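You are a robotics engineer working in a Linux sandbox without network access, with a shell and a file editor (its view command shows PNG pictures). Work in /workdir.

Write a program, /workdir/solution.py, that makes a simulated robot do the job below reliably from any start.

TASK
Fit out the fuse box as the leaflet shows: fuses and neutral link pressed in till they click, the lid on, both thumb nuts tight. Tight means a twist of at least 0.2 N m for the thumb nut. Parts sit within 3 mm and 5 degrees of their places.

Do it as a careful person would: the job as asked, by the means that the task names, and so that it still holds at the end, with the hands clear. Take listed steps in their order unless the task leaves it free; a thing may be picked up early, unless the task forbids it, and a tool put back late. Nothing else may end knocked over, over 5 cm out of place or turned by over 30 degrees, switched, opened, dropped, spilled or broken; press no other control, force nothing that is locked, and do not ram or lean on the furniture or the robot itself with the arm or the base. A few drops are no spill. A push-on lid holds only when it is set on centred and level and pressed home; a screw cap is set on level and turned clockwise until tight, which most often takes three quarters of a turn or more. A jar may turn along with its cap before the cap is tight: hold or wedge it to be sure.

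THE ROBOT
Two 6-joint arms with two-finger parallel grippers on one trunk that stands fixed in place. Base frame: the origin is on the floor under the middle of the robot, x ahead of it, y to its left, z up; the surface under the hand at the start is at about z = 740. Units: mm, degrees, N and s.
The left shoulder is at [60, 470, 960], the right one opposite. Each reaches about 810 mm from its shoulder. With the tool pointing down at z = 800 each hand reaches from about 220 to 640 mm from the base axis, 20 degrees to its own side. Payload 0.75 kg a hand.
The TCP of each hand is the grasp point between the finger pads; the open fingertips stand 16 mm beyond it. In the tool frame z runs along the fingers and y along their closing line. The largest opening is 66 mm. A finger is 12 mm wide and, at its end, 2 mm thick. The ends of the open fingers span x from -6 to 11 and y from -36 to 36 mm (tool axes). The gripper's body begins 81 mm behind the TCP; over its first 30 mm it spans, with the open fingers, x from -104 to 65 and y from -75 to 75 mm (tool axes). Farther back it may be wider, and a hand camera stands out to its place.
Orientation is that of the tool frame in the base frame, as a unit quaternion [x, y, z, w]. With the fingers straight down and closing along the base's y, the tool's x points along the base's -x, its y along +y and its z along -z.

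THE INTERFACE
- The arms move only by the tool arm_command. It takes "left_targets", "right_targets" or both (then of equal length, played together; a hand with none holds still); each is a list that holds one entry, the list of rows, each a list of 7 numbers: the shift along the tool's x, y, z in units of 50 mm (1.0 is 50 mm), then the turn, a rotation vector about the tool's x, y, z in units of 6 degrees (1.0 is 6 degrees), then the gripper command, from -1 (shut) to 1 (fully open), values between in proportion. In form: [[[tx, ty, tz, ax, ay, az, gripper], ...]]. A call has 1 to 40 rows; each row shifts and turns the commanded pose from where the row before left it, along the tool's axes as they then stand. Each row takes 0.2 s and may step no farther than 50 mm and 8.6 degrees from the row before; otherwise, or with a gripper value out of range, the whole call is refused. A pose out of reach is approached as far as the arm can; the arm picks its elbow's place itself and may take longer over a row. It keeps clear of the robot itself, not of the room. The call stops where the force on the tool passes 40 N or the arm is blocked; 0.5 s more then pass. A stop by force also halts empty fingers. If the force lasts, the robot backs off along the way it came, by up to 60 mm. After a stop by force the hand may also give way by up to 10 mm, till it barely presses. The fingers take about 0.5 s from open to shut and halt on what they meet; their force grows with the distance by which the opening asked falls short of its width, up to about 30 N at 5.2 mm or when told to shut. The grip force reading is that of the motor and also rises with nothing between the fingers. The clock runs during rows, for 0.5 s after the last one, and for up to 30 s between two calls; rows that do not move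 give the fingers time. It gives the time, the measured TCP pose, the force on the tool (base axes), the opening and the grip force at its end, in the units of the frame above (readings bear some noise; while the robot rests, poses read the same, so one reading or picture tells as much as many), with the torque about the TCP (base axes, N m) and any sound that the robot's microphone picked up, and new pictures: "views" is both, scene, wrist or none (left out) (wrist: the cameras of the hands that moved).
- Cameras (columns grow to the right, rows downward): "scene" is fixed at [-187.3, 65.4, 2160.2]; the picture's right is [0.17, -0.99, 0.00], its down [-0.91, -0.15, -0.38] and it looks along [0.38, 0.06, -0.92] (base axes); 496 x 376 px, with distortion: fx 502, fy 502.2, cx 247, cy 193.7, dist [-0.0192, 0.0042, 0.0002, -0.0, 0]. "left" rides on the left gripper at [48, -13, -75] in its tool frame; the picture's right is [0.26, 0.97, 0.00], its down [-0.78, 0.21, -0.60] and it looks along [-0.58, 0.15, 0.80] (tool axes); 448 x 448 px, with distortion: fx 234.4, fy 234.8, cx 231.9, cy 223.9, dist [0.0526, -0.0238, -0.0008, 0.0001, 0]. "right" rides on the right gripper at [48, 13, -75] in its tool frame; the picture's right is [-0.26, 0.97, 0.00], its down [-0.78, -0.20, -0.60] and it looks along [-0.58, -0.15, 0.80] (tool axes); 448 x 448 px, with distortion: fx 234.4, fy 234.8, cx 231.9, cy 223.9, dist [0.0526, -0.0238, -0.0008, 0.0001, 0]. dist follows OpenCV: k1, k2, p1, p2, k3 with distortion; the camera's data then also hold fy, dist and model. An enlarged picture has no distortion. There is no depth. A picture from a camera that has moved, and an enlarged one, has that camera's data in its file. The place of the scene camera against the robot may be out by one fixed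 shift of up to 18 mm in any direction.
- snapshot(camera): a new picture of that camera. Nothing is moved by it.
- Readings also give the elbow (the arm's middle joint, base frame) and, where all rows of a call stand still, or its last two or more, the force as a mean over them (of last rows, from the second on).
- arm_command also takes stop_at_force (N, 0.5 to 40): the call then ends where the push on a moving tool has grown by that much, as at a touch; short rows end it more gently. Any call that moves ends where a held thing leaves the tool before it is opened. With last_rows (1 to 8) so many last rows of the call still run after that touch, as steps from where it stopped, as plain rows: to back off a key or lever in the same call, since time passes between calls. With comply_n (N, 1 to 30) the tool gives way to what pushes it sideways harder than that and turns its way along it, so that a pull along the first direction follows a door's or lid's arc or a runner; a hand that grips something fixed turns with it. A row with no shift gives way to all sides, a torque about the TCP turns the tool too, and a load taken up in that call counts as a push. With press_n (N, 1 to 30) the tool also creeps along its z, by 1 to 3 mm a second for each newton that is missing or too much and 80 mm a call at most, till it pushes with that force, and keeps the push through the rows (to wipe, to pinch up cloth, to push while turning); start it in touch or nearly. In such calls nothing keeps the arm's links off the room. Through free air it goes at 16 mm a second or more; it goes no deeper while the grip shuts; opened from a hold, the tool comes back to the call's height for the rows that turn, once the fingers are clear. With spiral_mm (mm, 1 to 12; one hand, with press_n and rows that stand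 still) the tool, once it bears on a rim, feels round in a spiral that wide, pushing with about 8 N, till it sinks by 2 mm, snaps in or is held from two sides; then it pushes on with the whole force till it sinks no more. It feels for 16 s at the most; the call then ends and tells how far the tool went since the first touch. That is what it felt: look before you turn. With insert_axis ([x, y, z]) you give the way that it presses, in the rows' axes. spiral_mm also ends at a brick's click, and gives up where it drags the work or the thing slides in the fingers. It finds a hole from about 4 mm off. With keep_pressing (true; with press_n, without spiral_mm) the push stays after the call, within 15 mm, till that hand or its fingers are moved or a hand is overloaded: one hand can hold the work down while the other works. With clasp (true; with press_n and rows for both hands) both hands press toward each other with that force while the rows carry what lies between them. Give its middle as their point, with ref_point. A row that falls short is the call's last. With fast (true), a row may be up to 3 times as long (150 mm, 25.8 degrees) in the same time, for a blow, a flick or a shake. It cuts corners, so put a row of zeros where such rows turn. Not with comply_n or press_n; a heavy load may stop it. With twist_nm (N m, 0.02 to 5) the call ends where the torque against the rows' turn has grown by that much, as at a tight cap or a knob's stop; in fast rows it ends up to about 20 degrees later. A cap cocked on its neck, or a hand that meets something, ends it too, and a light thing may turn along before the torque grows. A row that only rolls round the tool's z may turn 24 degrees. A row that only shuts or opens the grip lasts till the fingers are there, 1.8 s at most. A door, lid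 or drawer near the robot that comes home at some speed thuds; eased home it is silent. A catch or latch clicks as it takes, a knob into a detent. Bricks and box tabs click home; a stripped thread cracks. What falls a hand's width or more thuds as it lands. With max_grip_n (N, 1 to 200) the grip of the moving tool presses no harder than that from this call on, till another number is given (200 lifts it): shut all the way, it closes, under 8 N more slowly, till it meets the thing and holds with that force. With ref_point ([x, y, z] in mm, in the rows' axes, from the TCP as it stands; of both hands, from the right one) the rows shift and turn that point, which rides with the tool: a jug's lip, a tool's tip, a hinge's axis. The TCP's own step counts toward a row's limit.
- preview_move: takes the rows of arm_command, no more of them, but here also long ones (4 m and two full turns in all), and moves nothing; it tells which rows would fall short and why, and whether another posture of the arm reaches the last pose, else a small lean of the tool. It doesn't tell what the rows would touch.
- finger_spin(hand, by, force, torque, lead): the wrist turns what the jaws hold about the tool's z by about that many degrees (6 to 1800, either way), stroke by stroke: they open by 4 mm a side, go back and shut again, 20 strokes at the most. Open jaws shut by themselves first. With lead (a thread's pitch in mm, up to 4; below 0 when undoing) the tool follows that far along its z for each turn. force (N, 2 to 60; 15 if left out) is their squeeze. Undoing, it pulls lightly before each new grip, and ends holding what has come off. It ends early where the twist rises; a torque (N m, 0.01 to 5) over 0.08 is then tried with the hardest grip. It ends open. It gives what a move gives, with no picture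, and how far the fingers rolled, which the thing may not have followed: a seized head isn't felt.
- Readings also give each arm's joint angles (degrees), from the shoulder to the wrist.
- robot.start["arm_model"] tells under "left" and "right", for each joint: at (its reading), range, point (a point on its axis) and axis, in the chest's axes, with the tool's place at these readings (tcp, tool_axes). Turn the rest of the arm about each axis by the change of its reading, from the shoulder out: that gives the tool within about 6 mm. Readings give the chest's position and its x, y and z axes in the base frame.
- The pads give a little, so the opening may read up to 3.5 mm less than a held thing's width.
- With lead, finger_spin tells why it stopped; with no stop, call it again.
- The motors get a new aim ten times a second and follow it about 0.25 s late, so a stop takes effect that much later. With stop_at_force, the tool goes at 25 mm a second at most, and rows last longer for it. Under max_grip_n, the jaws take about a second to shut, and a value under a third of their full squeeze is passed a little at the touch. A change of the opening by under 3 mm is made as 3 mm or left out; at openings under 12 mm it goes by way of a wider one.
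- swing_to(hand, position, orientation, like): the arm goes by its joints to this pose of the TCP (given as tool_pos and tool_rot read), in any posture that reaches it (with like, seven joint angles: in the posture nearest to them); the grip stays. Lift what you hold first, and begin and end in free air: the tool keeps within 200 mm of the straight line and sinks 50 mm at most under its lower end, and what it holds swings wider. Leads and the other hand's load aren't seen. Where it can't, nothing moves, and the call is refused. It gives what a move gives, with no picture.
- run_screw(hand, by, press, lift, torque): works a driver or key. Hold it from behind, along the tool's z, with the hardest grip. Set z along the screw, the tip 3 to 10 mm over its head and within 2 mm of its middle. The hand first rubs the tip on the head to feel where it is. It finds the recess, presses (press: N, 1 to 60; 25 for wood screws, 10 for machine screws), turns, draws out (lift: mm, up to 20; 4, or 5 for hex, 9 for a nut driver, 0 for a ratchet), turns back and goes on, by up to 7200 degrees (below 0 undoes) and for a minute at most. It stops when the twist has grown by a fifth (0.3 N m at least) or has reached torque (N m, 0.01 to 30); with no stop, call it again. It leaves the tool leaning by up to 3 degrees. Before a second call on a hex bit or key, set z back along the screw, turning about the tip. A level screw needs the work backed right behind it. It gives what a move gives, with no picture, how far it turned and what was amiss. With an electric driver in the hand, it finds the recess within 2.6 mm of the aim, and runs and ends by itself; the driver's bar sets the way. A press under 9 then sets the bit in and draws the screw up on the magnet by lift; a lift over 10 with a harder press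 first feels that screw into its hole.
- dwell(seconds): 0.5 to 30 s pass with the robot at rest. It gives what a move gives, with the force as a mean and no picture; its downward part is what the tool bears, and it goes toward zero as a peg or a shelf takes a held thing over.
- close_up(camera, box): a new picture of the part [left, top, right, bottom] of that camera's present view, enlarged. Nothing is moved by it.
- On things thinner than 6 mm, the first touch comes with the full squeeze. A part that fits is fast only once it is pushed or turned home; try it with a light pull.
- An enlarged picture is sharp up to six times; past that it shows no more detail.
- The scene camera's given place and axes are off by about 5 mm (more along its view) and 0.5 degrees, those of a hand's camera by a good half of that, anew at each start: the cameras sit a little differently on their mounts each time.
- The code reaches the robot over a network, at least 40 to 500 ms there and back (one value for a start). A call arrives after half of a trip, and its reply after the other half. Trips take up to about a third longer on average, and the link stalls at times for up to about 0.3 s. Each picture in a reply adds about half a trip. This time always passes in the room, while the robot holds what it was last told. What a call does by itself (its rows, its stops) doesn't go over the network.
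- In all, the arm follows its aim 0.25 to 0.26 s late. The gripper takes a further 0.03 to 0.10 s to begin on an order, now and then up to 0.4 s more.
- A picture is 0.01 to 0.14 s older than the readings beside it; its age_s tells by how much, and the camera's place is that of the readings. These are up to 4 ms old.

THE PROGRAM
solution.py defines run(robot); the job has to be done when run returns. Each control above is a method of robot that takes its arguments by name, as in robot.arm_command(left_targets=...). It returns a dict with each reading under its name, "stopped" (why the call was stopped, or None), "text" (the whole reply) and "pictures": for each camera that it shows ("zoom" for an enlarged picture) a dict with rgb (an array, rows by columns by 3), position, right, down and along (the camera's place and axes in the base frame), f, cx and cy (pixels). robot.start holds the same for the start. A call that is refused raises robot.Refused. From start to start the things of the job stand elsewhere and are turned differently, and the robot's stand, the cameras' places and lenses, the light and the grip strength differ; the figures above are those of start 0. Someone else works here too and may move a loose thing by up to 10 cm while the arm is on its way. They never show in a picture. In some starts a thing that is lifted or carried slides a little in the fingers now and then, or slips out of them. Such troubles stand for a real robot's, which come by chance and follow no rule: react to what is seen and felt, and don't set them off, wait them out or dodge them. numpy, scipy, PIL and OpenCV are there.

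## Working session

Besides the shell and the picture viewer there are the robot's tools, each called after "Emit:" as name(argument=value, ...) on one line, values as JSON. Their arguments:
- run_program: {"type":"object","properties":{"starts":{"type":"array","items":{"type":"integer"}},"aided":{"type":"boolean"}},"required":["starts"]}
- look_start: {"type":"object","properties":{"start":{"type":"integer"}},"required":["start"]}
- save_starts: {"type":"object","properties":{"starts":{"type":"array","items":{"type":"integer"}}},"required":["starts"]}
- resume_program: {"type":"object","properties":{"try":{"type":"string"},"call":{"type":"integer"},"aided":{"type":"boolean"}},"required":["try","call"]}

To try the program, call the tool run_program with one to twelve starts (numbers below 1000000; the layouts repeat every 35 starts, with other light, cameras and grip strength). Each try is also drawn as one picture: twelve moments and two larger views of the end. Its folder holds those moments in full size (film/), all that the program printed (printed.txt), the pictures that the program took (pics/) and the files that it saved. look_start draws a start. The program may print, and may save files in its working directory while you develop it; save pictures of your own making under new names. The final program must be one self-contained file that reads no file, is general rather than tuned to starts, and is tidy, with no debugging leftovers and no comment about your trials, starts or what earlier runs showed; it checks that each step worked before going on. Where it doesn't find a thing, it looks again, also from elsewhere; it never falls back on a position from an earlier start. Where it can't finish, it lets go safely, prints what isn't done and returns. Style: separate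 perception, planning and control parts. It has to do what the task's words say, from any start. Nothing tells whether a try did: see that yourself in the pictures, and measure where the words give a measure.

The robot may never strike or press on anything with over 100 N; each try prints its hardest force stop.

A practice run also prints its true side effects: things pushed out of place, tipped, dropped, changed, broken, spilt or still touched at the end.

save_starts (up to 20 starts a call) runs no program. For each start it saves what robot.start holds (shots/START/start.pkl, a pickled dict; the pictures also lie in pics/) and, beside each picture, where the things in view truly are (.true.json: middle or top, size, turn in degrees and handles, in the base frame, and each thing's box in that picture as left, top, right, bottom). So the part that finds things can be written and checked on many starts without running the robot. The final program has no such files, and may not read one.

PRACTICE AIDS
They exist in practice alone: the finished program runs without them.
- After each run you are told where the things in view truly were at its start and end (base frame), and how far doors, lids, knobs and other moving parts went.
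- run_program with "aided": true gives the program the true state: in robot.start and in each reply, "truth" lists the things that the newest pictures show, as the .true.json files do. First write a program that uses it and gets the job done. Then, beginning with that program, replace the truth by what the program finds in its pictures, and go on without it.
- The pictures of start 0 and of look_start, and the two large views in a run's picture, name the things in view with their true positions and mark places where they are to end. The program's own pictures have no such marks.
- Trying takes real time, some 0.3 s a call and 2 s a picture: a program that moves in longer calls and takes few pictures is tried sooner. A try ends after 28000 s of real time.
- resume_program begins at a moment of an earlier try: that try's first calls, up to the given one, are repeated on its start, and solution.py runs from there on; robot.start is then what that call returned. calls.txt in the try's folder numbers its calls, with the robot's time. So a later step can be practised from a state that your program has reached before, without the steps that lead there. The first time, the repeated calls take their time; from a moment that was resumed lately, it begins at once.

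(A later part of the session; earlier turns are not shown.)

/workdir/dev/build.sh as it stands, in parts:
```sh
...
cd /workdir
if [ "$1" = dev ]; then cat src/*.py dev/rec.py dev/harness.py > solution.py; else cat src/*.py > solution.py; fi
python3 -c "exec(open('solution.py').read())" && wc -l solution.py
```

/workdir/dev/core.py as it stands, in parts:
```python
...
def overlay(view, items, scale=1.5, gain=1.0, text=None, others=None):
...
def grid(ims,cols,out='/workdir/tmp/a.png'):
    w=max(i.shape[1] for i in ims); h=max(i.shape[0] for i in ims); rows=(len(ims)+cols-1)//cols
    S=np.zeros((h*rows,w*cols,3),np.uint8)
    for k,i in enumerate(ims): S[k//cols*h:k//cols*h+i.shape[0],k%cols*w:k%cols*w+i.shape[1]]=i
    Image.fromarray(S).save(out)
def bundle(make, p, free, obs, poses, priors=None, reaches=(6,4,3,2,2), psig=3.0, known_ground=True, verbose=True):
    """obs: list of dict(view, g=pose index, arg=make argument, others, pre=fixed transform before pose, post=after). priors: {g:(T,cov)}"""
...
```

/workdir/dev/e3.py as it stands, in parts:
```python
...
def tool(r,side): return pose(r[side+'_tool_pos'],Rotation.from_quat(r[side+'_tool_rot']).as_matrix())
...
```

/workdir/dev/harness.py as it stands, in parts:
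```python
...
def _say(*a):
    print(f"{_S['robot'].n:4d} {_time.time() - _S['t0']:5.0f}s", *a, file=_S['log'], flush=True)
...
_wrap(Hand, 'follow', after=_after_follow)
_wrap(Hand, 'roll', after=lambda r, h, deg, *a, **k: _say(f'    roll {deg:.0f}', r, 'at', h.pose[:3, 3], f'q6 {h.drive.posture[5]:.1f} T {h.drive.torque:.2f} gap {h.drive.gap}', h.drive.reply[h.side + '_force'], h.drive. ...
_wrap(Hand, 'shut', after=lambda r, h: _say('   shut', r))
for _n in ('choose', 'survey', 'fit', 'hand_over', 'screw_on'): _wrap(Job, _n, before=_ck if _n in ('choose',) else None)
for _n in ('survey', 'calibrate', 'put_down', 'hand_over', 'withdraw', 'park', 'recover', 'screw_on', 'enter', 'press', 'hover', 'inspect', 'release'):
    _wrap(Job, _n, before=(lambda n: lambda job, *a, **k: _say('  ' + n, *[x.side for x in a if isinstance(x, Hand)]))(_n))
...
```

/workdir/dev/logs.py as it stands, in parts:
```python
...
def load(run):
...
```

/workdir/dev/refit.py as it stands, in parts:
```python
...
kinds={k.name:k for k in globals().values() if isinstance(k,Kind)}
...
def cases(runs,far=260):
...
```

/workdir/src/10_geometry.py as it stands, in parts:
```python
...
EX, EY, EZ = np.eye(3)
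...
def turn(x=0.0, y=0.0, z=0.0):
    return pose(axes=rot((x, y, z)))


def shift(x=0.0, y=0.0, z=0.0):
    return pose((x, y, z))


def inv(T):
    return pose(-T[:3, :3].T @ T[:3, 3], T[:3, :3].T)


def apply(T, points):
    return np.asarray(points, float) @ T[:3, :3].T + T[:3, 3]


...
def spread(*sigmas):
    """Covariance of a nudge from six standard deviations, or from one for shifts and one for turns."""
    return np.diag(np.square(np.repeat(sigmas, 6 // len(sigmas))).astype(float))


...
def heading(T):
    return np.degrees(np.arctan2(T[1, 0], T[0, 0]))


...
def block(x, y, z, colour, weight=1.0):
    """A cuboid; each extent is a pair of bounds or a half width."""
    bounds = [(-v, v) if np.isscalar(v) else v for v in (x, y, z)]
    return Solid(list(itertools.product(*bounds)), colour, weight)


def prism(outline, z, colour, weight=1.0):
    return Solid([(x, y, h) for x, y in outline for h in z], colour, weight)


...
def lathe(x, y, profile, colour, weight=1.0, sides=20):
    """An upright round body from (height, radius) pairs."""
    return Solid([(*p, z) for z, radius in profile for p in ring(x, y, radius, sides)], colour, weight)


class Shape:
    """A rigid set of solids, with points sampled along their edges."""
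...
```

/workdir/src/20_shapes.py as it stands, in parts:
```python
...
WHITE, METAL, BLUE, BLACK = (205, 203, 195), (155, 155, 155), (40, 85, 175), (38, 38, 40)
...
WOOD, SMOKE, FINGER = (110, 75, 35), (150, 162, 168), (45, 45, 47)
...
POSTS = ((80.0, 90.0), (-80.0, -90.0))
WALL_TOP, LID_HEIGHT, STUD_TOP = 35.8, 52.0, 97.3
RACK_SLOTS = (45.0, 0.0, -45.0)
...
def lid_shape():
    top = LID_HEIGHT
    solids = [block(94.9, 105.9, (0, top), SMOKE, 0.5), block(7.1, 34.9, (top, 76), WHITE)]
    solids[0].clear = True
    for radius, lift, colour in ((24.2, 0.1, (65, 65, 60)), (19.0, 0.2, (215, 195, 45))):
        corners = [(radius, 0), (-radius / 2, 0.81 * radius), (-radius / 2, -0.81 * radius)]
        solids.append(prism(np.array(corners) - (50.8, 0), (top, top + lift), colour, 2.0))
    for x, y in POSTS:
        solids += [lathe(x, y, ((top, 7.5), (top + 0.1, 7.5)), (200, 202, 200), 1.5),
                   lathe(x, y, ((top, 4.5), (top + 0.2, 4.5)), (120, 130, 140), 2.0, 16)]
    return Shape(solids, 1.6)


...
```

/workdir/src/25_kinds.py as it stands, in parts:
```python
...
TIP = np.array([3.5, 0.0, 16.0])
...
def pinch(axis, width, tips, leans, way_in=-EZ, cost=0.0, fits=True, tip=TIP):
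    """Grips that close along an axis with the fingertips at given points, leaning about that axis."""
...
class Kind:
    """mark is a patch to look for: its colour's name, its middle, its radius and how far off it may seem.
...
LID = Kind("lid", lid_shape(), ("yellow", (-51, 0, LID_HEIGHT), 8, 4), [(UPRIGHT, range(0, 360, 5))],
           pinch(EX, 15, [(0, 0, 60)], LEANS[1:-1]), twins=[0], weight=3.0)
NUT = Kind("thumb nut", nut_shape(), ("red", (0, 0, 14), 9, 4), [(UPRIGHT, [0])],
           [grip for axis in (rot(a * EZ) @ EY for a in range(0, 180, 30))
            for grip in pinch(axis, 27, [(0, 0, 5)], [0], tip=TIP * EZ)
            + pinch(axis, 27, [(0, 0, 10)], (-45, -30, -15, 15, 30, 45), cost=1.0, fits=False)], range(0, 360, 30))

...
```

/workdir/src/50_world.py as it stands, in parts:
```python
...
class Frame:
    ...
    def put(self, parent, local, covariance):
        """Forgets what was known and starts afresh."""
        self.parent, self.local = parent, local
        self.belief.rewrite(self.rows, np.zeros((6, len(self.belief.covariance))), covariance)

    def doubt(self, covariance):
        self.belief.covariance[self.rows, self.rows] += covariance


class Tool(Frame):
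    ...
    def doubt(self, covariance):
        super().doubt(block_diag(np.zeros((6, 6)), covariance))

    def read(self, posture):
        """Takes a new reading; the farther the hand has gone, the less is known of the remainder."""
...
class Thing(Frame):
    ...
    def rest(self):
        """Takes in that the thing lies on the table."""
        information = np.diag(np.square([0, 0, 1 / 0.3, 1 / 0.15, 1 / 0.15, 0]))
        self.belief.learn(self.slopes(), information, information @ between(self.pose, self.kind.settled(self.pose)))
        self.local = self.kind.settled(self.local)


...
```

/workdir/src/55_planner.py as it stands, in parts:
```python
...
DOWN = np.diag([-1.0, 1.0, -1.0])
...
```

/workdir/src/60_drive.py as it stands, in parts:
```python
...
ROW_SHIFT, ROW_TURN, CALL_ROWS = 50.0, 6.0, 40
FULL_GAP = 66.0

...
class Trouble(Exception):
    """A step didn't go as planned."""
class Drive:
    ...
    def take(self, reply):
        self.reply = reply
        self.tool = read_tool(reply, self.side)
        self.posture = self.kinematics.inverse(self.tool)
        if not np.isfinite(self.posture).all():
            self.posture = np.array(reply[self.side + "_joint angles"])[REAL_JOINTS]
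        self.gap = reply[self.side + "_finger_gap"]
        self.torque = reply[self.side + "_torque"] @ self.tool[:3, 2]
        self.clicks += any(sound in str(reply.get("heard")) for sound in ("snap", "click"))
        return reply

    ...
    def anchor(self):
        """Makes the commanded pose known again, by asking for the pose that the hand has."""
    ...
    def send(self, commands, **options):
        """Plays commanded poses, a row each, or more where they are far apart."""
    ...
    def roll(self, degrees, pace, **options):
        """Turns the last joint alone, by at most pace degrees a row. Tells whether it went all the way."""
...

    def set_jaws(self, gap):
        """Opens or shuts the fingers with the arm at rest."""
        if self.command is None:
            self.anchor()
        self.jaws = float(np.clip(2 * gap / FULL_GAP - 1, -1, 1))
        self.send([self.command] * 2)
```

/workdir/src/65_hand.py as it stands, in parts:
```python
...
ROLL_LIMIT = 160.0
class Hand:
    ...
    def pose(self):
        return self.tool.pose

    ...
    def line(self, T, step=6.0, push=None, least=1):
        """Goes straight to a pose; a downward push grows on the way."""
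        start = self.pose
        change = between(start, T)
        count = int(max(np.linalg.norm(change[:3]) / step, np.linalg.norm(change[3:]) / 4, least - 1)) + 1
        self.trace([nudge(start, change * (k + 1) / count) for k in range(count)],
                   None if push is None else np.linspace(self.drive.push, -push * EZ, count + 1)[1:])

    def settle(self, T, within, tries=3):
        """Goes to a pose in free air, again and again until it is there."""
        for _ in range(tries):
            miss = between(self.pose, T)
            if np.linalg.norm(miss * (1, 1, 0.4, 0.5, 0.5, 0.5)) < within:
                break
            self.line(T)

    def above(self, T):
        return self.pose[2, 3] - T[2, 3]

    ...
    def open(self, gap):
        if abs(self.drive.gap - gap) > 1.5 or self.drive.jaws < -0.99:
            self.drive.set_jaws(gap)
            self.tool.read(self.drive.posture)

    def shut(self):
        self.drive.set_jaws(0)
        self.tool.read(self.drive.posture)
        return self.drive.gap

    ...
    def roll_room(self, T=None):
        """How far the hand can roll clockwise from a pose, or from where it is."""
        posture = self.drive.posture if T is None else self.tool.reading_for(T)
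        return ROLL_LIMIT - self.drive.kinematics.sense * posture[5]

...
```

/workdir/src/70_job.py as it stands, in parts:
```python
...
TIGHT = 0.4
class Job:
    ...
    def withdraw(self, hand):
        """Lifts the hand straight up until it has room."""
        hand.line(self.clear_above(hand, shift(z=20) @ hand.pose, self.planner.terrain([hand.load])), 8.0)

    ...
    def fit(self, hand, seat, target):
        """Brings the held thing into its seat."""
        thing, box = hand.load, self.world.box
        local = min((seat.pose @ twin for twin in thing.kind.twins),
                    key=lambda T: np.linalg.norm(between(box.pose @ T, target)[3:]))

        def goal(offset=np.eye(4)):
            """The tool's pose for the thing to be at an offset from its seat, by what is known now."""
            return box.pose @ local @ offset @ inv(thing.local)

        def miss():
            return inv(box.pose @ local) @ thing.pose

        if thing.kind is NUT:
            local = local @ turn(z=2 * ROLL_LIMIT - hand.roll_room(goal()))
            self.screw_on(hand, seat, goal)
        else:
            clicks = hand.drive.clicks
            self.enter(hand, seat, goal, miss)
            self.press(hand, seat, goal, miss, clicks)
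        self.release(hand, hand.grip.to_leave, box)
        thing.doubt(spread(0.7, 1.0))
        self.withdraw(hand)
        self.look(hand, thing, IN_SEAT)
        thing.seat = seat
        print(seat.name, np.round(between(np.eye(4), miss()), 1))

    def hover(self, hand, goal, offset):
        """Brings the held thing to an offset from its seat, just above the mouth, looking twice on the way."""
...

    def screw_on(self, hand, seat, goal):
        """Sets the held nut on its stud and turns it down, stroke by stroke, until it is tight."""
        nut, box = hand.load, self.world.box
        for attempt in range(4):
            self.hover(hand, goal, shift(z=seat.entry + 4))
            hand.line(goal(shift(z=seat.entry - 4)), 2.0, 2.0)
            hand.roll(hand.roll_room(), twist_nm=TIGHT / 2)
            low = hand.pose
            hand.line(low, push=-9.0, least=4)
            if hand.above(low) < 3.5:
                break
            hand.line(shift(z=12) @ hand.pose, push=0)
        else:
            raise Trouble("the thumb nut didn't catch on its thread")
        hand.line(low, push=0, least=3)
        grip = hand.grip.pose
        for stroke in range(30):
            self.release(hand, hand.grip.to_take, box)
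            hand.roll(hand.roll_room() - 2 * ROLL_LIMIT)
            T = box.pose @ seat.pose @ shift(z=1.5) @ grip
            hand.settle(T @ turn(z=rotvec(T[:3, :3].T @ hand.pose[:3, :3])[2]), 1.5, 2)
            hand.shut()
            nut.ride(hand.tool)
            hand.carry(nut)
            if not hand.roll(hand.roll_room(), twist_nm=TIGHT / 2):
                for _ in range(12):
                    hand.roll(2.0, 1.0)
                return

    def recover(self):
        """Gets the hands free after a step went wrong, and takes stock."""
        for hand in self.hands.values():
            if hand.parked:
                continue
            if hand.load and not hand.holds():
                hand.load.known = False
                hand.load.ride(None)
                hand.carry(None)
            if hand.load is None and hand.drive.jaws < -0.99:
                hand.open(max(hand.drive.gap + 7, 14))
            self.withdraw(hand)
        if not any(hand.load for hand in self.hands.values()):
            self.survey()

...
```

```bash
cd /workdir/dev; cat refit.py; cat > f3.py <<'EOF'
from refit import *
C=cases(['011_start0','011_start2','011_start8','013_start8'],460)
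def run(name,make,p,free,reaches=(6,4,3,2,2),sel=lambda c:True):
    cs=[c for c in C if c['name']==name and sel(c)]; cen=kinds[name].shape.centre
    obs=[dict(view=c['view'],g=i,others=c['others']) for i,c in enumerate(cs)]
    pri={}
    for i,c in enumerate(cs):
        T=c['fit'].copy(); T[:3,3]+=c['truth']-apply(T,cen); pri[i]=(T,spread(0.5,0.3))
    print(name,len(cs)); return bundle(make,p,free,obs,[c['fit'] for c in cs],pri,reaches)
def lid(p):
    top=p['top']
    solids=[block(p['X'],p['Y'],(0,top),SMOKE,0.5),block(p['hx'],p['hy'],(top,p['ht']),WHITE)]
    for radius,lift,colour in((p['r1'],0.1,(65,65,60)),(p['r2'],0.2,(215,195,45))):
        corners=[(radius,0),(-radius/2,p['k']*radius),(-radius/2,-p['k']*radius)]
        solids.append(prism(np.array(corners)-(p['tx'],0),(top,top+lift),colour,2.0))
    for x,y in POSTS:
        solids+=[lathe(x,y,((top,7.5),(top+0.1,7.5)),(200,202,200),1.5),lathe(x,y,((top,4.5),(top+0.2,4.5)),(120,130,140),2.0,16)]
    return Shape(solids,1.6)
p=dict(top=53,X=95,Y=106,hx=7.1,hy=35,ht=76,r1=24.1,r2=18.8,k=0.81,tx=50.9)
p,poses=run('lid',lid,p,['top','ht','hx','hy','r1','r2','tx'])
cs=[c for c in C if c['name']=='lid']
grid([overlay(c['view'],[(lid(p),T)],1.6,1.1,others=c['others']) for c,T in list(zip(cs,poses))[-4:]],2)
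EOF
timeout 500 python3 f3.py 2>&1 | tail -12
```

```text
from core import *
import core
kinds={k.name:k for k in globals().values() if isinstance(k,Kind)}
tn={'fuse':'blade fuse','green cover':'terminal cover','yellow cover':'terminal cover','lid':'box lid'}
def cases(runs,far=260):
    out=[]
    for run in runs:
        truth=by=None; last=None
        for n,name,kw,r in load(run):
            if 'truth' in r:
                truth=r['truth']; ys=sorted(t['centre'][1] for t in truth if t['name']=='partition')
                if by is None and len(ys)==3: by=round((ys[1]+237)/50)*50
            if r.get('pictures'): wh=list(r['pictures'])[0]; P=r['pictures'][wh]; view=None
            if name=='note:match' and wh in('left','right'):
                nm=kw['name'].split('#')[0]
                if nm in('fingers','fuse box','rack','leaflet') or kw['support']<0.5 or kw['count']<80 or last==(n,kw['name']): continue
                if np.linalg.norm(apply(kw['fit'],kinds[nm].shape.centre))>far: continue
                last=(n,kw['name'])
                box=[T for k,T in kw['things'] if k=='fuse box'][0]; into=inv(kw['camera'])
                c=kinds[nm].shape.centre; f=apply(inv(box)@kw['camera']@kw['fit'],c)
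                cand=[np.array(t['centre'])-(423.5,by,740) for t in truth if t['name']==tn.get(nm,nm)]
                if not cand: continue
                t=min(cand,key=lambda t:np.linalg.norm(t-f))
                if np.linalg.norm(t-f)>6: continue
                me=kw['camera']@kw['guess']
                oth=[(kinds[k].shape,into@T) for k,T in kw['things'] if np.abs(T-me).max()>1e-3]+[(finger_shape(g),into@T) for T,g in kw['tools'].values()]
                view=view or View(pic(P))
                out.append(dict(run=run,n=n,name=nm,view=view,fit=kw['fit'],truth=apply(into@box,t),others=oth,near=np.linalg.norm(t[:2])<260))
    return out
def report(C,shapes={}):
    res={}
    for c in C:
        sh=shapes.get(c['name'],kinds[c['name']].shape)
        f=refine(c['view'],sh,c['fit'],c['fit'],spread(3,3),c['others'],reaches=(4,3,2.5,2))
        e=apply(f.pose,sh.centre)-c['truth']; ray=unit(c['truth'])
        res.setdefault(c['name'],[]).append((e@ray,np.linalg.norm(e-ray*(e@ray)),f.support))
    for k,v in res.items():
        v=np.array(v); print(f"  {k:16s} n {len(v):3d} along {v[:,0].mean():5.2f} ±{v[:,0].std():.2f} across {np.sqrt((v[:,1]**2).mean()):.2f} sup {v[:,2].mean():.2f}")
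if __name__=='__main__':
    C=cases(['011_start0','011_start2','011_start8'])
    for rho in (0,0.15,0.5):
        core.SHARED_ERROR=rho; print(rho); report(C)
lid 15
top=52.68(±0.2), ht=73.93(±0.3), hx=7.56, hy=34.42, r1=24.31, r2=19.14, tx=51.19
```

```bash
cd /workdir; python3 - <<'EOF'
import json,glob
f=sorted(glob.glob('shots/0/pics/*scene*.true.json'))[0]
for t in json.load(open(f)) if isinstance(json.load(open(f)),list) else json.load(open(f))['things']:
    print({k:v for k,v in t.items() if k not in('box',)})
EOF
```

```text
{'name': 'wide grommet', 'centre': [249.0, 221.0, 753.0], 'size': [54.0, 18.0, 26.0], 'yaw': 95.0, 'tilt': 0, 'foot_top_z': [740.0, 765.0]}
{'name': 'narrow grommet', 'centre': [536.0, 386.0, 753.0], 'size': [38.0, 18.0, 26.0], 'yaw': -31.0, 'tilt': 0, 'foot_top_z': [740.0, 765.0]}
{'name': 'narrow grommet', 'centre': [240.0, 114.0, 753.0], 'size': [38.0, 18.0, 26.0], 'yaw': -75.0, 'tilt': 0, 'foot_top_z': [740.0, 765.0]}
{'name': 'partition', 'centre': [513.0, 58.0, 779.0], 'size': [3.0, 88.0, 66.0], 'yaw': -90.0, 'tilt': 3, 'foot_top_z': [746.0, 812.0]}
{'name': 'partition', 'centre': [513.0, 13.0, 779.0], 'size': [3.0, 88.0, 66.0], 'yaw': -90.0, 'tilt': 3, 'foot_top_z': [746.0, 812.0]}
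{'name': 'partition', 'centre': [513.0, -29.0, 779.0], 'size': [3.0, 88.0, 66.0], 'yaw': -90.0, 'tilt': 3, 'foot_top_z': [746.0, 812.0]}
{'name': 'terminal cover', 'centre': [346.0, -277.0, 752.0], 'size': [164.0, 20.0, 24.0], 'yaw': -4.0, 'tilt': 0, 'foot_top_z': [740.0, 764.0]}
{'name': 'terminal cover', 'centre': [243.0, 390.0, 752.0], 'size': [164.0, 20.0, 24.0], 'yaw': 118.0, 'tilt': 0, 'foot_top_z': [740.0, 764.0]}
{'name': 'box lid', 'centre': [548.0, 611.0, 778.0], 'size': [212.0, 190.0, 76.0], 'yaw': -94.0, 'tilt': 0, 'foot_top_z': [740.0, 816.0]}
{'name': 'blade fuse', 'centre': [419.0, -23.0, 754.0], 'size': [29.0, 78.0, 48.0], 'yaw': -17.0, 'tilt': 90, 'foot_top_z': [740.0, 769.0]}
{'name': 'blade fuse', 'centre': [343.0, 57.0, 754.0], 'size': [29.0, 78.0, 48.0], 'yaw': -168.0, 'tilt': 90, 'foot_top_z': [740.0, 769.0]}
{'name': 'blade fuse', 'centre': [315.0, -29.0, 754.0], 'size': [29.0, 78.0, 48.0], 'yaw': 89.0, 'tilt': 90, 'foot_top_z': [740.0, 769.0]}
{'name': 'neutral link', 'centre': [291.0, -120.0, 751.0], 'size': [22.0, 78.0, 48.0], 'yaw': 144.0, 'tilt': 90, 'foot_top_z': [740.0, 762.0]}
{'name': 'thumb nut', 'centre': [492.0, -103.0, 750.0], 'size': [27.0, 27.0, 20.0], 'yaw': 29.0, 'tilt': 0, 'foot_top_z': [740.0, 760.0]}
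{'name': 'thumb nut', 'centre': [504.0, -196.0, 750.0], 'size': [27.0, 27.0, 20.0], 'yaw': -104.0, 'tilt': 0, 'foot_top_z': [740.0, 760.0]}
{'name': 'leaflet', 'centre': [714.0, 134.0, 873.0], 'size': [420.0, 193.0, 265.0], 'yaw': -91.0, 'tilt': 0, 'foot_top_z': [740.0, 1005.0]}
```

View /workdir/tmp/a.png

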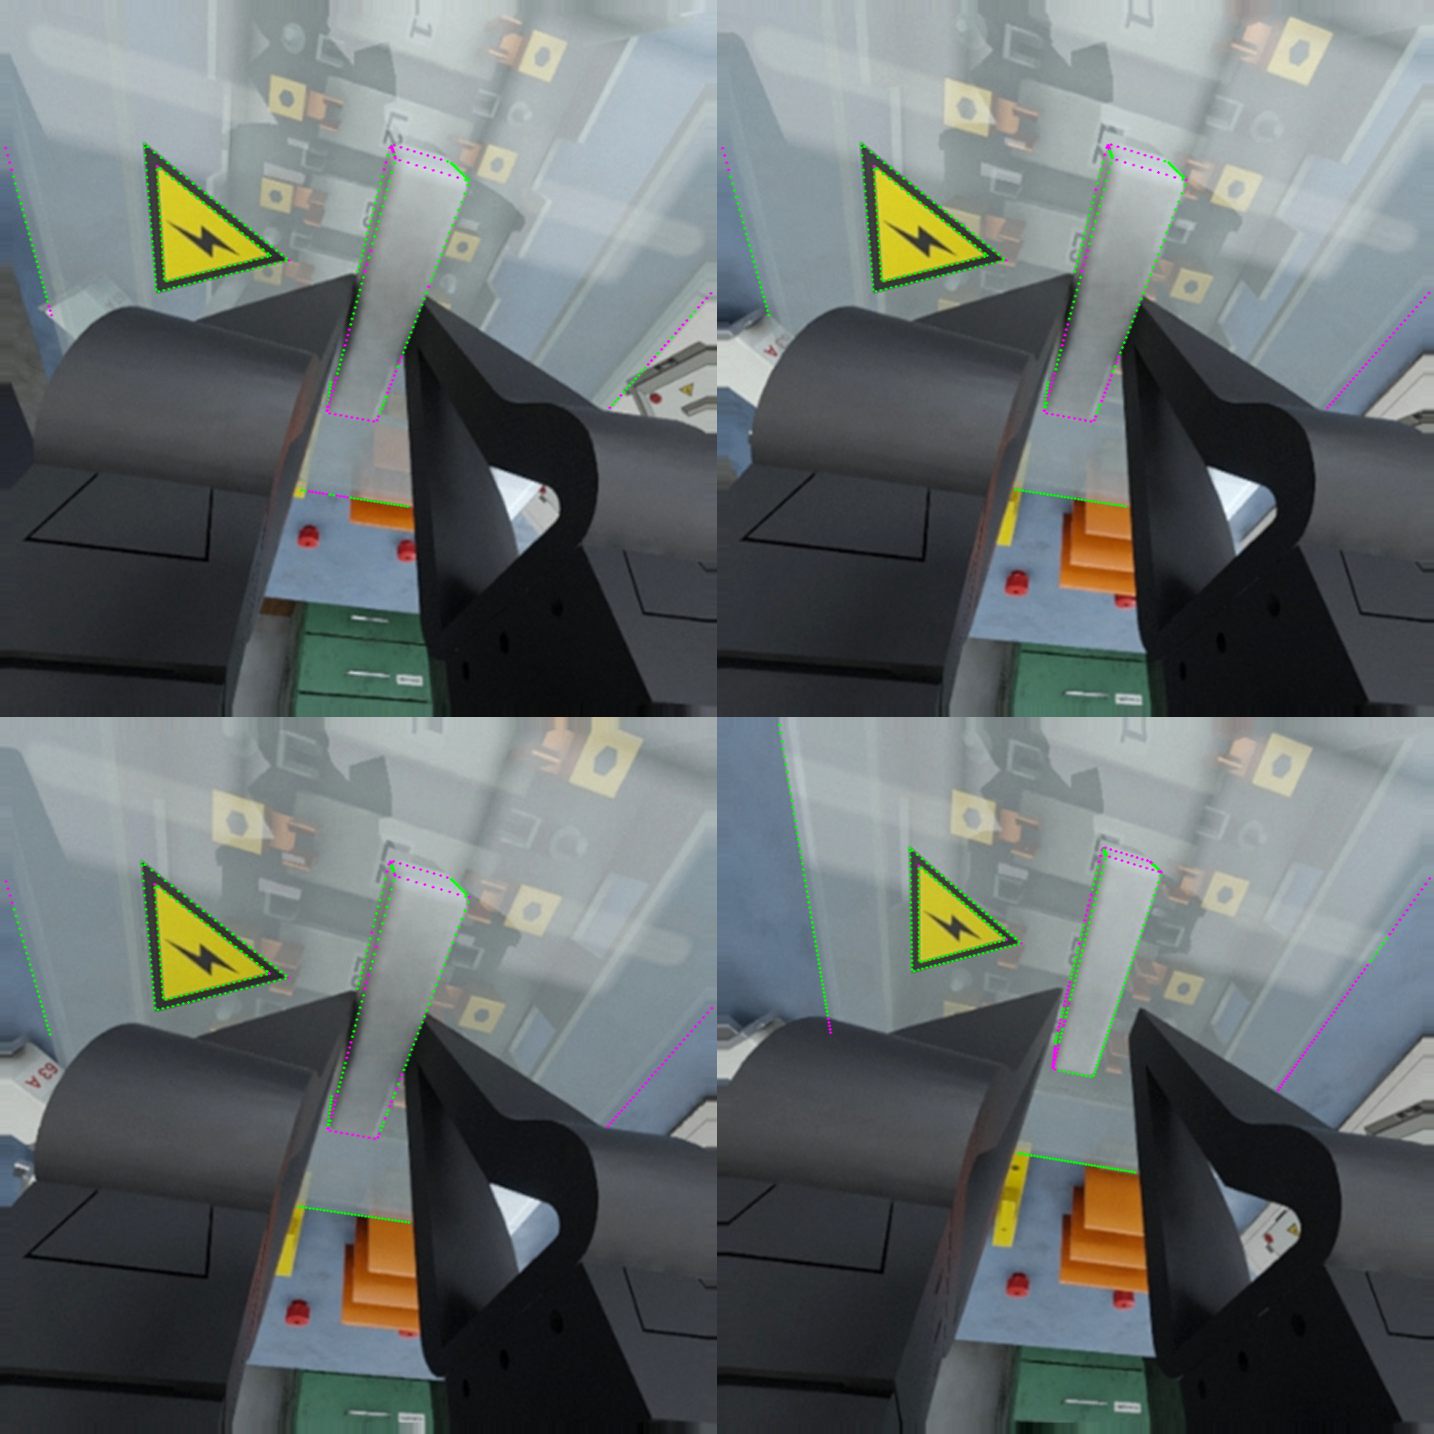

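```bash
cd /workdir; python3 - <<'EOF'
import re
def sub(path, old, new, n=1):
    s=open(path).read(); assert s.count(old)>=1, (path, old); open(path,'w').write(s.replace(old,new) if n==0 else s.replace(old,new,n))
sub('src/20_shapes.py','WALL_TOP, LID_HEIGHT, STUD_TOP = 35.8, 52.0, 97.3','WALL_TOP, LID_HEIGHT, STUD_TOP = 35.9, 54.0, 97.3')
sub('src/20_shapes.py','block(7.1, 34.9, (top, 76), WHITE)','block(7.4, 34.7, (top, 76), WHITE)')
sub('src/25_kinds.py','pinch(EX, 15, [(0, 0, 60)]','pinch(EX, 15, [(0, 0, 61)]')
sub('src/60_drive.py','''    def set_jaws(self, gap):
        """Opens or shuts the fingers with the arm at rest."""
        if self.command is None:
            self.anchor()
        self.jaws = float(np.clip(2 * gap / FULL_GAP - 1, -1, 1))
        self.send([self.command] * 2)''','''    def set_jaws(self, gap, squeeze=FULL_SQUEEZE):
        """Opens or shuts the fingers with the arm at rest."""
        if self.command is None:
            self.anchor()
        self.jaws = float(np.clip(2 * gap / FULL_GAP - 1, -1, 1))
        self.send([self.command] * 2, max_grip_n=squeeze)''')
sub('src/60_drive.py','FULL_GAP = 66.0','FULL_GAP, FULL_SQUEEZE = 66.0, 200.0')
sub('src/60_drive.py','self.torque = reply[self.side + "_torque"] @ self.tool[:3, 2]','self.twist = -self.tool[:3, 2] @ reply[self.side + "_torque"]')
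sub('src/65_hand.py','''    def shut(self):
        self.drive.set_jaws(0)''','''    def shut(self, squeeze=FULL_SQUEEZE):
        self.drive.set_jaws(0, squeeze)''')
s=open('src/70_job.py').read()
a=s.index('    def screw_on('); b=s.index('    def recover(')
s=s[:a]+'''    def catch_thread(self, hand, seat, goal):
        """Sets the held nut on its stud and gives it a first turn, after which it has to resist a pull."""
        for _ in range(4):
            self.hover(hand, goal, shift(z=seat.entry + 4))
            hand.line(goal(shift(z=seat.entry - 4)), 2.0, 2.0)
            hand.roll(hand.roll_room(), twist_nm=TIGHT / 2)
            low = hand.pose
            hand.line(low, push=-9.0, least=4)
            if hand.above(low) < 3.5:
                return hand.line(low, push=0, least=3)
            hand.line(shift(z=12) @ hand.pose, push=0)
        raise Trouble("the thumb nut didn't catch on its thread")

    def regrip(self, hand, seat, squeeze):
        """Rolls the open fingers back round a nut on its stud and shuts them again."""
        hand.open(NUT_WIDTH + 14)
        hand.roll(hand.roll_room() - 2 * ROLL_LIMIT)
        T = self.world.box.pose @ seat.pose @ pose((0, 0, 6.5 + TIP[2]), DOWN)
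        hand.settle(T @ turn(z=heading(inv(T) @ hand.pose)), 1.6, 2)
        if abs(hand.shut(squeeze) - NUT_WIDTH + 1.5) > 3.5:
            raise Trouble("the fingers didn't close on the thumb nut")

    def screw_down(self, hand, seat):
        """Runs a nut down with a light grip, which slips when it is home, and tightens it with a firm one."""
        for _ in range(16):
            self.regrip(hand, seat, 12.0)
            if not hand.roll(hand.roll_room(), twist_nm=0.1):
                self.regrip(hand, seat, FULL_SQUEEZE)
                for step in range(8):
                    hand.roll(6.0, 3.5)
                    if hand.drive.twist > (TIGHT if step < 6 else 0.8 * TIGHT):
                        return hand.open(NUT_WIDTH + 14)
        raise Trouble("the thumb nut doesn't get tight")

'''+s[b:]
s=s.replace('''            self.screw_on(hand, seat, goal)
''','''            self.catch_thread(hand, seat, goal)
''').replace('''        thing.doubt(spread(0.7, 1.0))
        self.withdraw(hand)
''','''        thing.doubt(spread(0.7, 1.0))
        if thing.kind is NUT:
            self.screw_down(hand, seat)
            thing.put(box, seat.pose, spread(1.0, 1.0))
        self.withdraw(hand)
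''')
open('src/70_job.py','w').write(s)
sub('src/25_kinds.py','NUT = Kind("thumb nut"','NUT_WIDTH = 27.0\nNUT = Kind("thumb nut"')
sub('src/25_kinds.py','pinch(axis, 27, [(0, 0, 5)]','pinch(axis, NUT_WIDTH, [(0, 0, 5)]')
sub('src/25_kinds.py','pinch(axis, 27, [(0, 0, 10)]','pinch(axis, NUT_WIDTH, [(0, 0, 10)]')
sub('dev/harness.py','h.drive.torque','h.drive.twist')
sub('dev/harness.py',"lambda r, h: _say('   shut', r)","lambda r, h, *a: _say('   shut', r, h.drive.reply[h.side + '_gripper_force'])")
sub('dev/harness.py',"'screw_on', 'enter'","'catch_thread', 'screw_down', 'enter'")
EOF
echo '{"only": {"0":["grommet"],"1":["link"],"2":["partition","cover"],"8":["lid","nut"]}}' > dev/cfg.json; dev/build.sh dev
```

```text
2175 solution.py
```

Emit:
run_program(starts=[0,1,2,8], aided=true)

```text
start 0: the program ran to its end; ended at 368 s after 145 calls; force stops 0; side effects: none; picture: runs/017_start0/film.png
truly, at the start (base frame, mm): wide grommet middle [249.0, 221.0, 753.0], turned 95.0 degrees; narrow grommet middle [536.0, 386.0, 753.0], turned -31.0 degrees; narrow grommet middle [240.0, 114.0, 753.0], turned -75.0 degrees; partition middle [513.0, 58.0, 779.0], turned -90.0 degrees; partition middle [513.0, 13.0, 779.0], turned -90.0 degrees; partition middle [513.0, -29.0, 779.0], turned -90.0 degrees; terminal cover middle [346.0, -277.0, 752.0], turned -4.0 degrees; terminal cover middle [243.0, 390.0, 752.0], turned 118.0 degrees; box lid middle [548.0, 611.0, 778.0], turned -94.0 degrees; blade fuse middle [419.0, -23.0, 754.0], turned -17.0 degrees; blade fuse middle [343.0, 57.0, 754.0], turned -168.0 degrees; blade fuse middle [315.0, -29.0, 754.0], turned 89.0 degrees; neutral link middle [291.0, -120.0, 751.0], turned 144.0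 degrees; thumb nut middle [492.0, -103.0, 750.0], turned 29.0 degrees; thumb nut middle [504.0, -196.0, 750.0], turned -104.0 degrees; leaflet middle [714.0, 134.0, 873.0], turned -91.0 degrees
truly, at the end (base frame, mm): wide grommet middle [330.0, 250.0, 763.0], turned -90.0 degrees; narrow grommet middle [516.0, 279.0, 763.0], turned 90.0 degrees; narrow grommet middle [516.0, 216.0, 763.0], turned -90.0 degrees; partition middle [513.0, 58.0, 779.0], turned -90.0 degrees; partition middle [513.0, 13.0, 779.0], turned -90.0 degrees; partition middle [513.0, -29.0, 779.0], turned -90.0 degrees; terminal cover middle [346.0, -277.0, 752.0], turned -4.0 degrees; terminal cover middle [243.0, 390.0, 752.0], turned 118.0 degrees; box lid middle [548.0, 611.0, 778.0], turned -94.0 degrees; blade fuse middle [419.0, -23.0, 754.0], turned -17.0 degrees; blade fuse middle [343.0, 57.0, 754.0], turned -168.0 degrees; blade fuse middle [315.0, -29.0, 754.0], turned 89.0 degrees; neutral link middle [291.0, -120.0, 751.0], turned 144.0 degrees; thumb nut middle [492.0, -103.0, 750.0], turned 29.0 degrees; thumb nut middle [504.0, -196.0, 750.0], turned -104.0 degrees; leaflet middle [714.0, 134.0, 873.0], turned -91.0 degrees
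far left grommet held 24.0 [-0.6  0.  -0.4 -0.4  0.1 -0. ] 0
far left grommet [-0.1  0.2 -0.3  0.   0.3 -0.3]
far right grommet held 24.0 [ 0.7  0.5 -0.4  0.5 -0.1  0. ] 0
far right grommet [ 0.3  0.1 -0.4  0.1 -0.2 -0.1]
near grommet held 24.0 [-0.  -0.3 -0.8 -0.1 -0.3  0. ] 0
near grommet [-0.2 -0.6 -0.6 -0.7 -0.3 -0.1]
calls 145 real 466 s cpu 53 s

start 1: the program ran to its end; ended at 150 s after 57 calls; force stops 0; side effects: fb link is still touched; picture: runs/017_start1/film.png
truly, at the start (base frame, mm): wide grommet middle [263.0, 129.0, 753.0], turned 47.0 degrees; narrow grommet middle [276.0, 58.0, 753.0], turned -115.0 degrees; narrow grommet middle [539.0, 79.0, 753.0], turned 137.0 degrees; partition middle [513.0, -91.0, 779.0], turned -90.0 degrees; partition middle [513.0, -136.0, 779.0], turned -90.0 degrees; partition middle [513.0, -179.0, 779.0], turned -90.0 degrees; terminal cover middle [357.0, -250.0, 752.0], turned 74.0 degrees; terminal cover middle [245.0, 411.0, 752.0], turned 66.0 degrees; box lid middle [459.0, 393.0, 778.0], turned -63.0 degrees; blade fuse middle [278.0, 221.0, 754.0], turned -11.0 degrees; blade fuse middle [380.0, -66.0, 754.0], turned -79.0 degrees; blade fuse middle [348.0, -428.0, 754.0], turned 36.0 degrees; neutral link middle [256.0, -300.0, 751.0], turned -110.0 degrees; thumb nut middle [445.0, -223.0, 750.0], turned -9.0 degrees; thumb nut middle [499.0, -258.0, 750.0], turned -149.0 degrees
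truly, at the end (base frame, mm): wide grommet middle [263.0, 129.0, 753.0], turned 47.0 degrees; narrow grommet middle [276.0, 58.0, 753.0], turned -115.0 degrees; narrow grommet middle [539.0, 79.0, 753.0], turned 137.0 degrees; partition middle [513.0, -91.0, 779.0], turned -90.0 degrees; partition middle [513.0, -136.0, 779.0], turned -90.0 degrees; partition middle [513.0, -179.0, 779.0], turned -90.0 degrees; terminal cover middle [357.0, -250.0, 752.0], turned 74.0 degrees; terminal cover middle [245.0, 411.0, 752.0], turned 66.0 degrees; box lid middle [459.0, 393.0, 778.0], turned -63.0 degrees; blade fuse middle [278.0, 221.0, 754.0], turned -11.0 degrees; blade fuse middle [380.0, -66.0, 754.0], turned -79.0 degrees; blade fuse middle [348.0, -428.0, 754.0], turned 36.0 degrees; neutral link middle [274.0, -36.0, 770.0], turned -113.0 degrees; thumb nut middle [445.0, -223.0, 750.0], turned -9.0 degrees; thumb nut middle [499.0, -258.0, 750.0], turned -149.0 degrees
", line 1928, in enter
    costs = {end: self.planner.tool_costs(hand.side, np.array([goal(T) for T in seat.way_in(end, 0)[::4]]),
                  ~~~~~~~~~~~~~~~~~~~~~~~^^^^^^^^^^^^^^^^^^^^^^^^^^^^^^^^^^^^^^^^^^^^^^^^^^^^^^^^^^^^^^^^^^
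                                          gaps, terrain, 0).sum() for end in SIGNS}
                                          ^^^^^^^^^^^^^^^^^
  File "solution.py", line 1283, in tool_costs
    alive = np.isfinite(costs) & (gaps == gap)
            ~~~~~~~~~~~~~~~~~~~^~~~~~~~~~~~~~~
ValueError: operands could not be broadcast together with shapes (2,) (5,) 

calls 57 real 172 s cpu 34 s

start 2: the program ran to its end; ended at 625 s after 280 calls; force stops 4, the hardest at 40 N; side effects: fb out cover is still touched; picture: runs/017_start2/film.png
truly, at the start (base frame, mm): wide grommet middle [252.0, 244.0, 753.0], turned -163.0 degrees; narrow grommet middle [248.0, 61.0, 753.0], turned 96.0 degrees; narrow grommet middle [517.0, 357.0, 753.0], turned 175.0 degrees; partition middle [513.0, 8.0, 779.0], turned -90.0 degrees; partition middle [513.0, -37.0, 779.0], turned -90.0 degrees; partition middle [513.0, -79.0, 779.0], turned -90.0 degrees; terminal cover middle [463.0, -305.0, 752.0], turned -35.0 degrees; terminal cover middle [266.0, 476.0, 752.0], turned 61.0 degrees; box lid middle [552.0, 580.0, 778.0], turned 95.0 degrees; blade fuse middle [327.0, -13.0, 754.0], turned -33.0 degrees; blade fuse middle [417.0, -41.0, 754.0], turned -3.0 degrees; blade fuse middle [517.0, -169.0, 754.0], turned 82.0 degrees; neutral link middle [332.0, -228.0, 751.0], turned -84.0 degrees; thumb nut middle [251.0, 151.0, 750.0], turned 5.0 degrees; thumb nut middle [634.0, -179.0, 750.0], turned -176.0 degrees; leaflet middle [718.0, 87.0, 873.0], turned -95.0 degrees
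truly, at the end (base frame, mm): wide grommet middle [252.0, 244.0, 753.0], turned -163.0 degrees; narrow grommet middle [248.0, 61.0, 753.0], turned 96.0 degrees; narrow grommet middle [517.0, 357.0, 753.0], turned 175.0 degrees; partition middle [423.0, 241.0, 779.0], turned -90.0 degrees; partition middle [423.0, 199.0, 779.0], turned 90.0 degrees; partition middle [408.0, 145.0, 779.0], turned 90.0 degrees; terminal cover middle [463.0, -305.0, 752.0], turned -35.0 degrees; terminal cover middle [266.0, 476.0, 773.0], turned 61.0 degrees; box lid middle [552.0, 580.0, 778.0], turned 95.0 degrees; blade fuse middle [327.0, -13.0, 754.0], turned -33.0 degrees; blade fuse middle [417.0, -41.0, 754.0], turned -3.0 degrees; blade fuse middle [517.0, -169.0, 754.0], turned 82.0 degrees; neutral link middle [332.0, -228.0, 751.0], turned -84.0 degrees; thumb nut middle [251.0, 151.0, 750.0], turned 5.0 degrees; thumb nut middle [634.0, -179.0, 750.0], turned -176.0 degrees
partition 1 held 24.0 [ 0.2 -7.8 -0.5 -0.1 -0.3 -0.4] 0
partition 1 [ 0.  -7.8 -0.7 -0.5 -0.4  0.1]
partition 2 held 24.0 [-0.7  2.1  7.4  0.7 -1.1  1.5] 0
partition 2 held 30.0 [ 0.2  2.6  7.4  0.8 -0.1  0.8] 0
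partition 2: stopped in row 8 (left hand): the force on the tool passed its limit at 40 N (the readings are from after the stop); the commanded pose is now the measured one
partition 2 held 24.0 [-3.9  3.5  6.4  0.6  0.9  0.2] 0
partition 2 held 30.0 [-0.8  4.2  6.6  1.3  1.   0.8] 0
partition 2 held 34.0 [-0.2  4.7  6.1  0.5  0.5  0.3] 0
partition 2: the partition didn't go home
partition 2 held 24.0 [ 9.  -1.8  4.4 -1.4 -0.6 -0. ] 0
partition 2 held 30.0 [ 5.8 -1.7  3.2 -0.8  0.  -0.1] 0
partition 2: stopped in row 8 (left hand): the force on the tool passed its limit at 40 N (the readings are from after the stop); the commanded pose is now the measured one
partition 2 held 24.0 [-2.3  3.5 -4.8  0.4  2.   0.8] 0
partition 2 [-2.   4.2  0.8  1.7  2.6  0.4]
partition 3 held 24.0 [-6.7  4.1 11.3  1.5  1.   1.6] 0
partition 3 held 30.0 [-1.   3.3 12.1  0.4  0.6  0.4] 0
partition 3: stopped in row 8 (left hand): the force on the tool passed its limit at 40 N (the readings are from after the stop); the commanded pose is now the measured one
partition 3 held 24.0 [-4.1  3.9 10.3  1.   1.   1.3] 0
partition 3 held 30.0 [-0.5  4.2 10.6  0.4  0.5  0.1] 0
partition 3: stopped in row 8 (left hand): the force on the tool passed its limit at 40 N (the readings are from after the stop); the commanded pose is now the measured one
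partition 3 held 24.0 [-3.6  7.1 12.2  1.5 -7.  -1. ] 0
partition 3 held 30.0 [14.   7.6 -4.9  0.1 -1.2  0.4] 0
partition 3 [14.9  7.3 -1.5  0.6 -0.   0.4]
", line 1928, in enter
    costs = {end: self.planner.tool_costs(hand.side, np.array([goal(T) for T in seat.way_in(end, 0)[::4]]),
                  ~~~~~~~~~~~~~~~~~~~~~~~^^^^^^^^^^^^^^^^^^^^^^^^^^^^^^^^^^^^^^^^^^^^^^^^^^^^^^^^^^^^^^^^^^
                                          gaps, terrain, 0).sum() for end in SIGNS}
                                          ^^^^^^^^^^^^^^^^^
  File "solution.py", line 1283, in tool_costs
    alive = np.isfinite(costs) & (gaps == gap)
            ~~~~~~~~~~~~~~~~~~~^~~~~~~~~~~~~~~
ValueError: operands could not be broadcast together with shapes (2,) (5,) 

calls 280 real 1023 s cpu 85 s

start 8: the program ran to its end; ended at 124 s after 44 calls; force stops 0; side effects: fb lid is still touched; picture: runs/017_start8/film.png
truly, at the start (base frame, mm): wide grommet middle [325.0, -53.0, 753.0], turned -84.0 degrees; narrow grommet middle [314.0, 299.0, 753.0], turned -89.0 degrees; narrow grommet middle [367.0, -53.0, 753.0], turned -112.0 degrees; partition middle [513.0, -42.0, 779.0], turned -90.0 degrees; partition middle [513.0, -87.0, 779.0], turned -90.0 degrees; partition middle [513.0, -129.0, 779.0], turned -90.0 degrees; terminal cover middle [416.0, -119.0, 752.0], turned -88.0 degrees; terminal cover middle [252.0, 451.0, 752.0], turned -64.0 degrees; box lid middle [473.0, 448.0, 778.0], turned -95.0 degrees; blade fuse middle [249.0, 3.0, 754.0], turned -139.0 degrees; blade fuse middle [319.0, -231.0, 754.0], turned 57.0 degrees; blade fuse middle [254.0, -94.0, 754.0], turned 71.0 degrees; neutral link middle [618.0, -210.0, 751.0], turned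 -79.0 degrees; thumb nut middle [579.0, -279.0, 750.0], turned 91.0 degrees; thumb nut middle [448.0, -277.0, 750.0], turned -80.0 degrees
truly, at the end (base frame, mm): wide grommet middle [325.0, -53.0, 753.0], turned -84.0 degrees; narrow grommet middle [314.0, 299.0, 753.0], turned -89.0 degrees; narrow grommet middle [367.0, -53.0, 753.0], turned -112.0 degrees; partition middle [513.0, -42.0, 779.0], turned -90.0 degrees; partition middle [513.0, -87.0, 779.0], turned -90.0 degrees; partition middle [513.0, -129.0, 779.0], turned -90.0 degrees; terminal cover middle [416.0, -119.0, 752.0], turned -88.0 degrees; terminal cover middle [252.0, 451.0, 752.0], turned -64.0 degrees; box lid middle [474.0, 447.0, 799.0], turned -95.0 degrees; blade fuse middle [249.0, 3.0, 754.0], turned -139.0 degrees; blade fuse middle [319.0, -231.0, 754.0], turned 57.0 degrees; blade fuse middle [254.0, -94.0, 754.0], turned 71.0 degrees; neutral link middle [618.0, -210.0, 751.0], turned -79.0 degrees; thumb nut middle [579.0, -279.0, 750.0], turned 91.0 degrees; thumb nut middle [448.0, -277.0, 750.0], turned -80.0 degrees
", line 1928, in enter
    costs = {end: self.planner.tool_costs(hand.side, np.array([goal(T) for T in seat.way_in(end, 0)[::4]]),
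                  ~~~~~~~~~~~~~~~~~~~~~~~^^^^^^^^^^^^^^^^^^^^^^^^^^^^^^^^^^^^^^^^^^^^^^^^^^^^^^^^^^^^^^^^^^
                                          gaps, terrain, 0).sum() for end in SIGNS}
                                          ^^^^^^^^^^^^^^^^^
  File "solution.py", line 1283, in tool_costs
    alive = np.isfinite(costs) & (gaps == gap)
            ~~~~~~~~~~~~~~~~~~~^~~~~~~~~~~~~~~
ValueError: operands could not be broadcast together with shapes (2,) (5,) 

calls 44 real 146 s cpu 32 s
```

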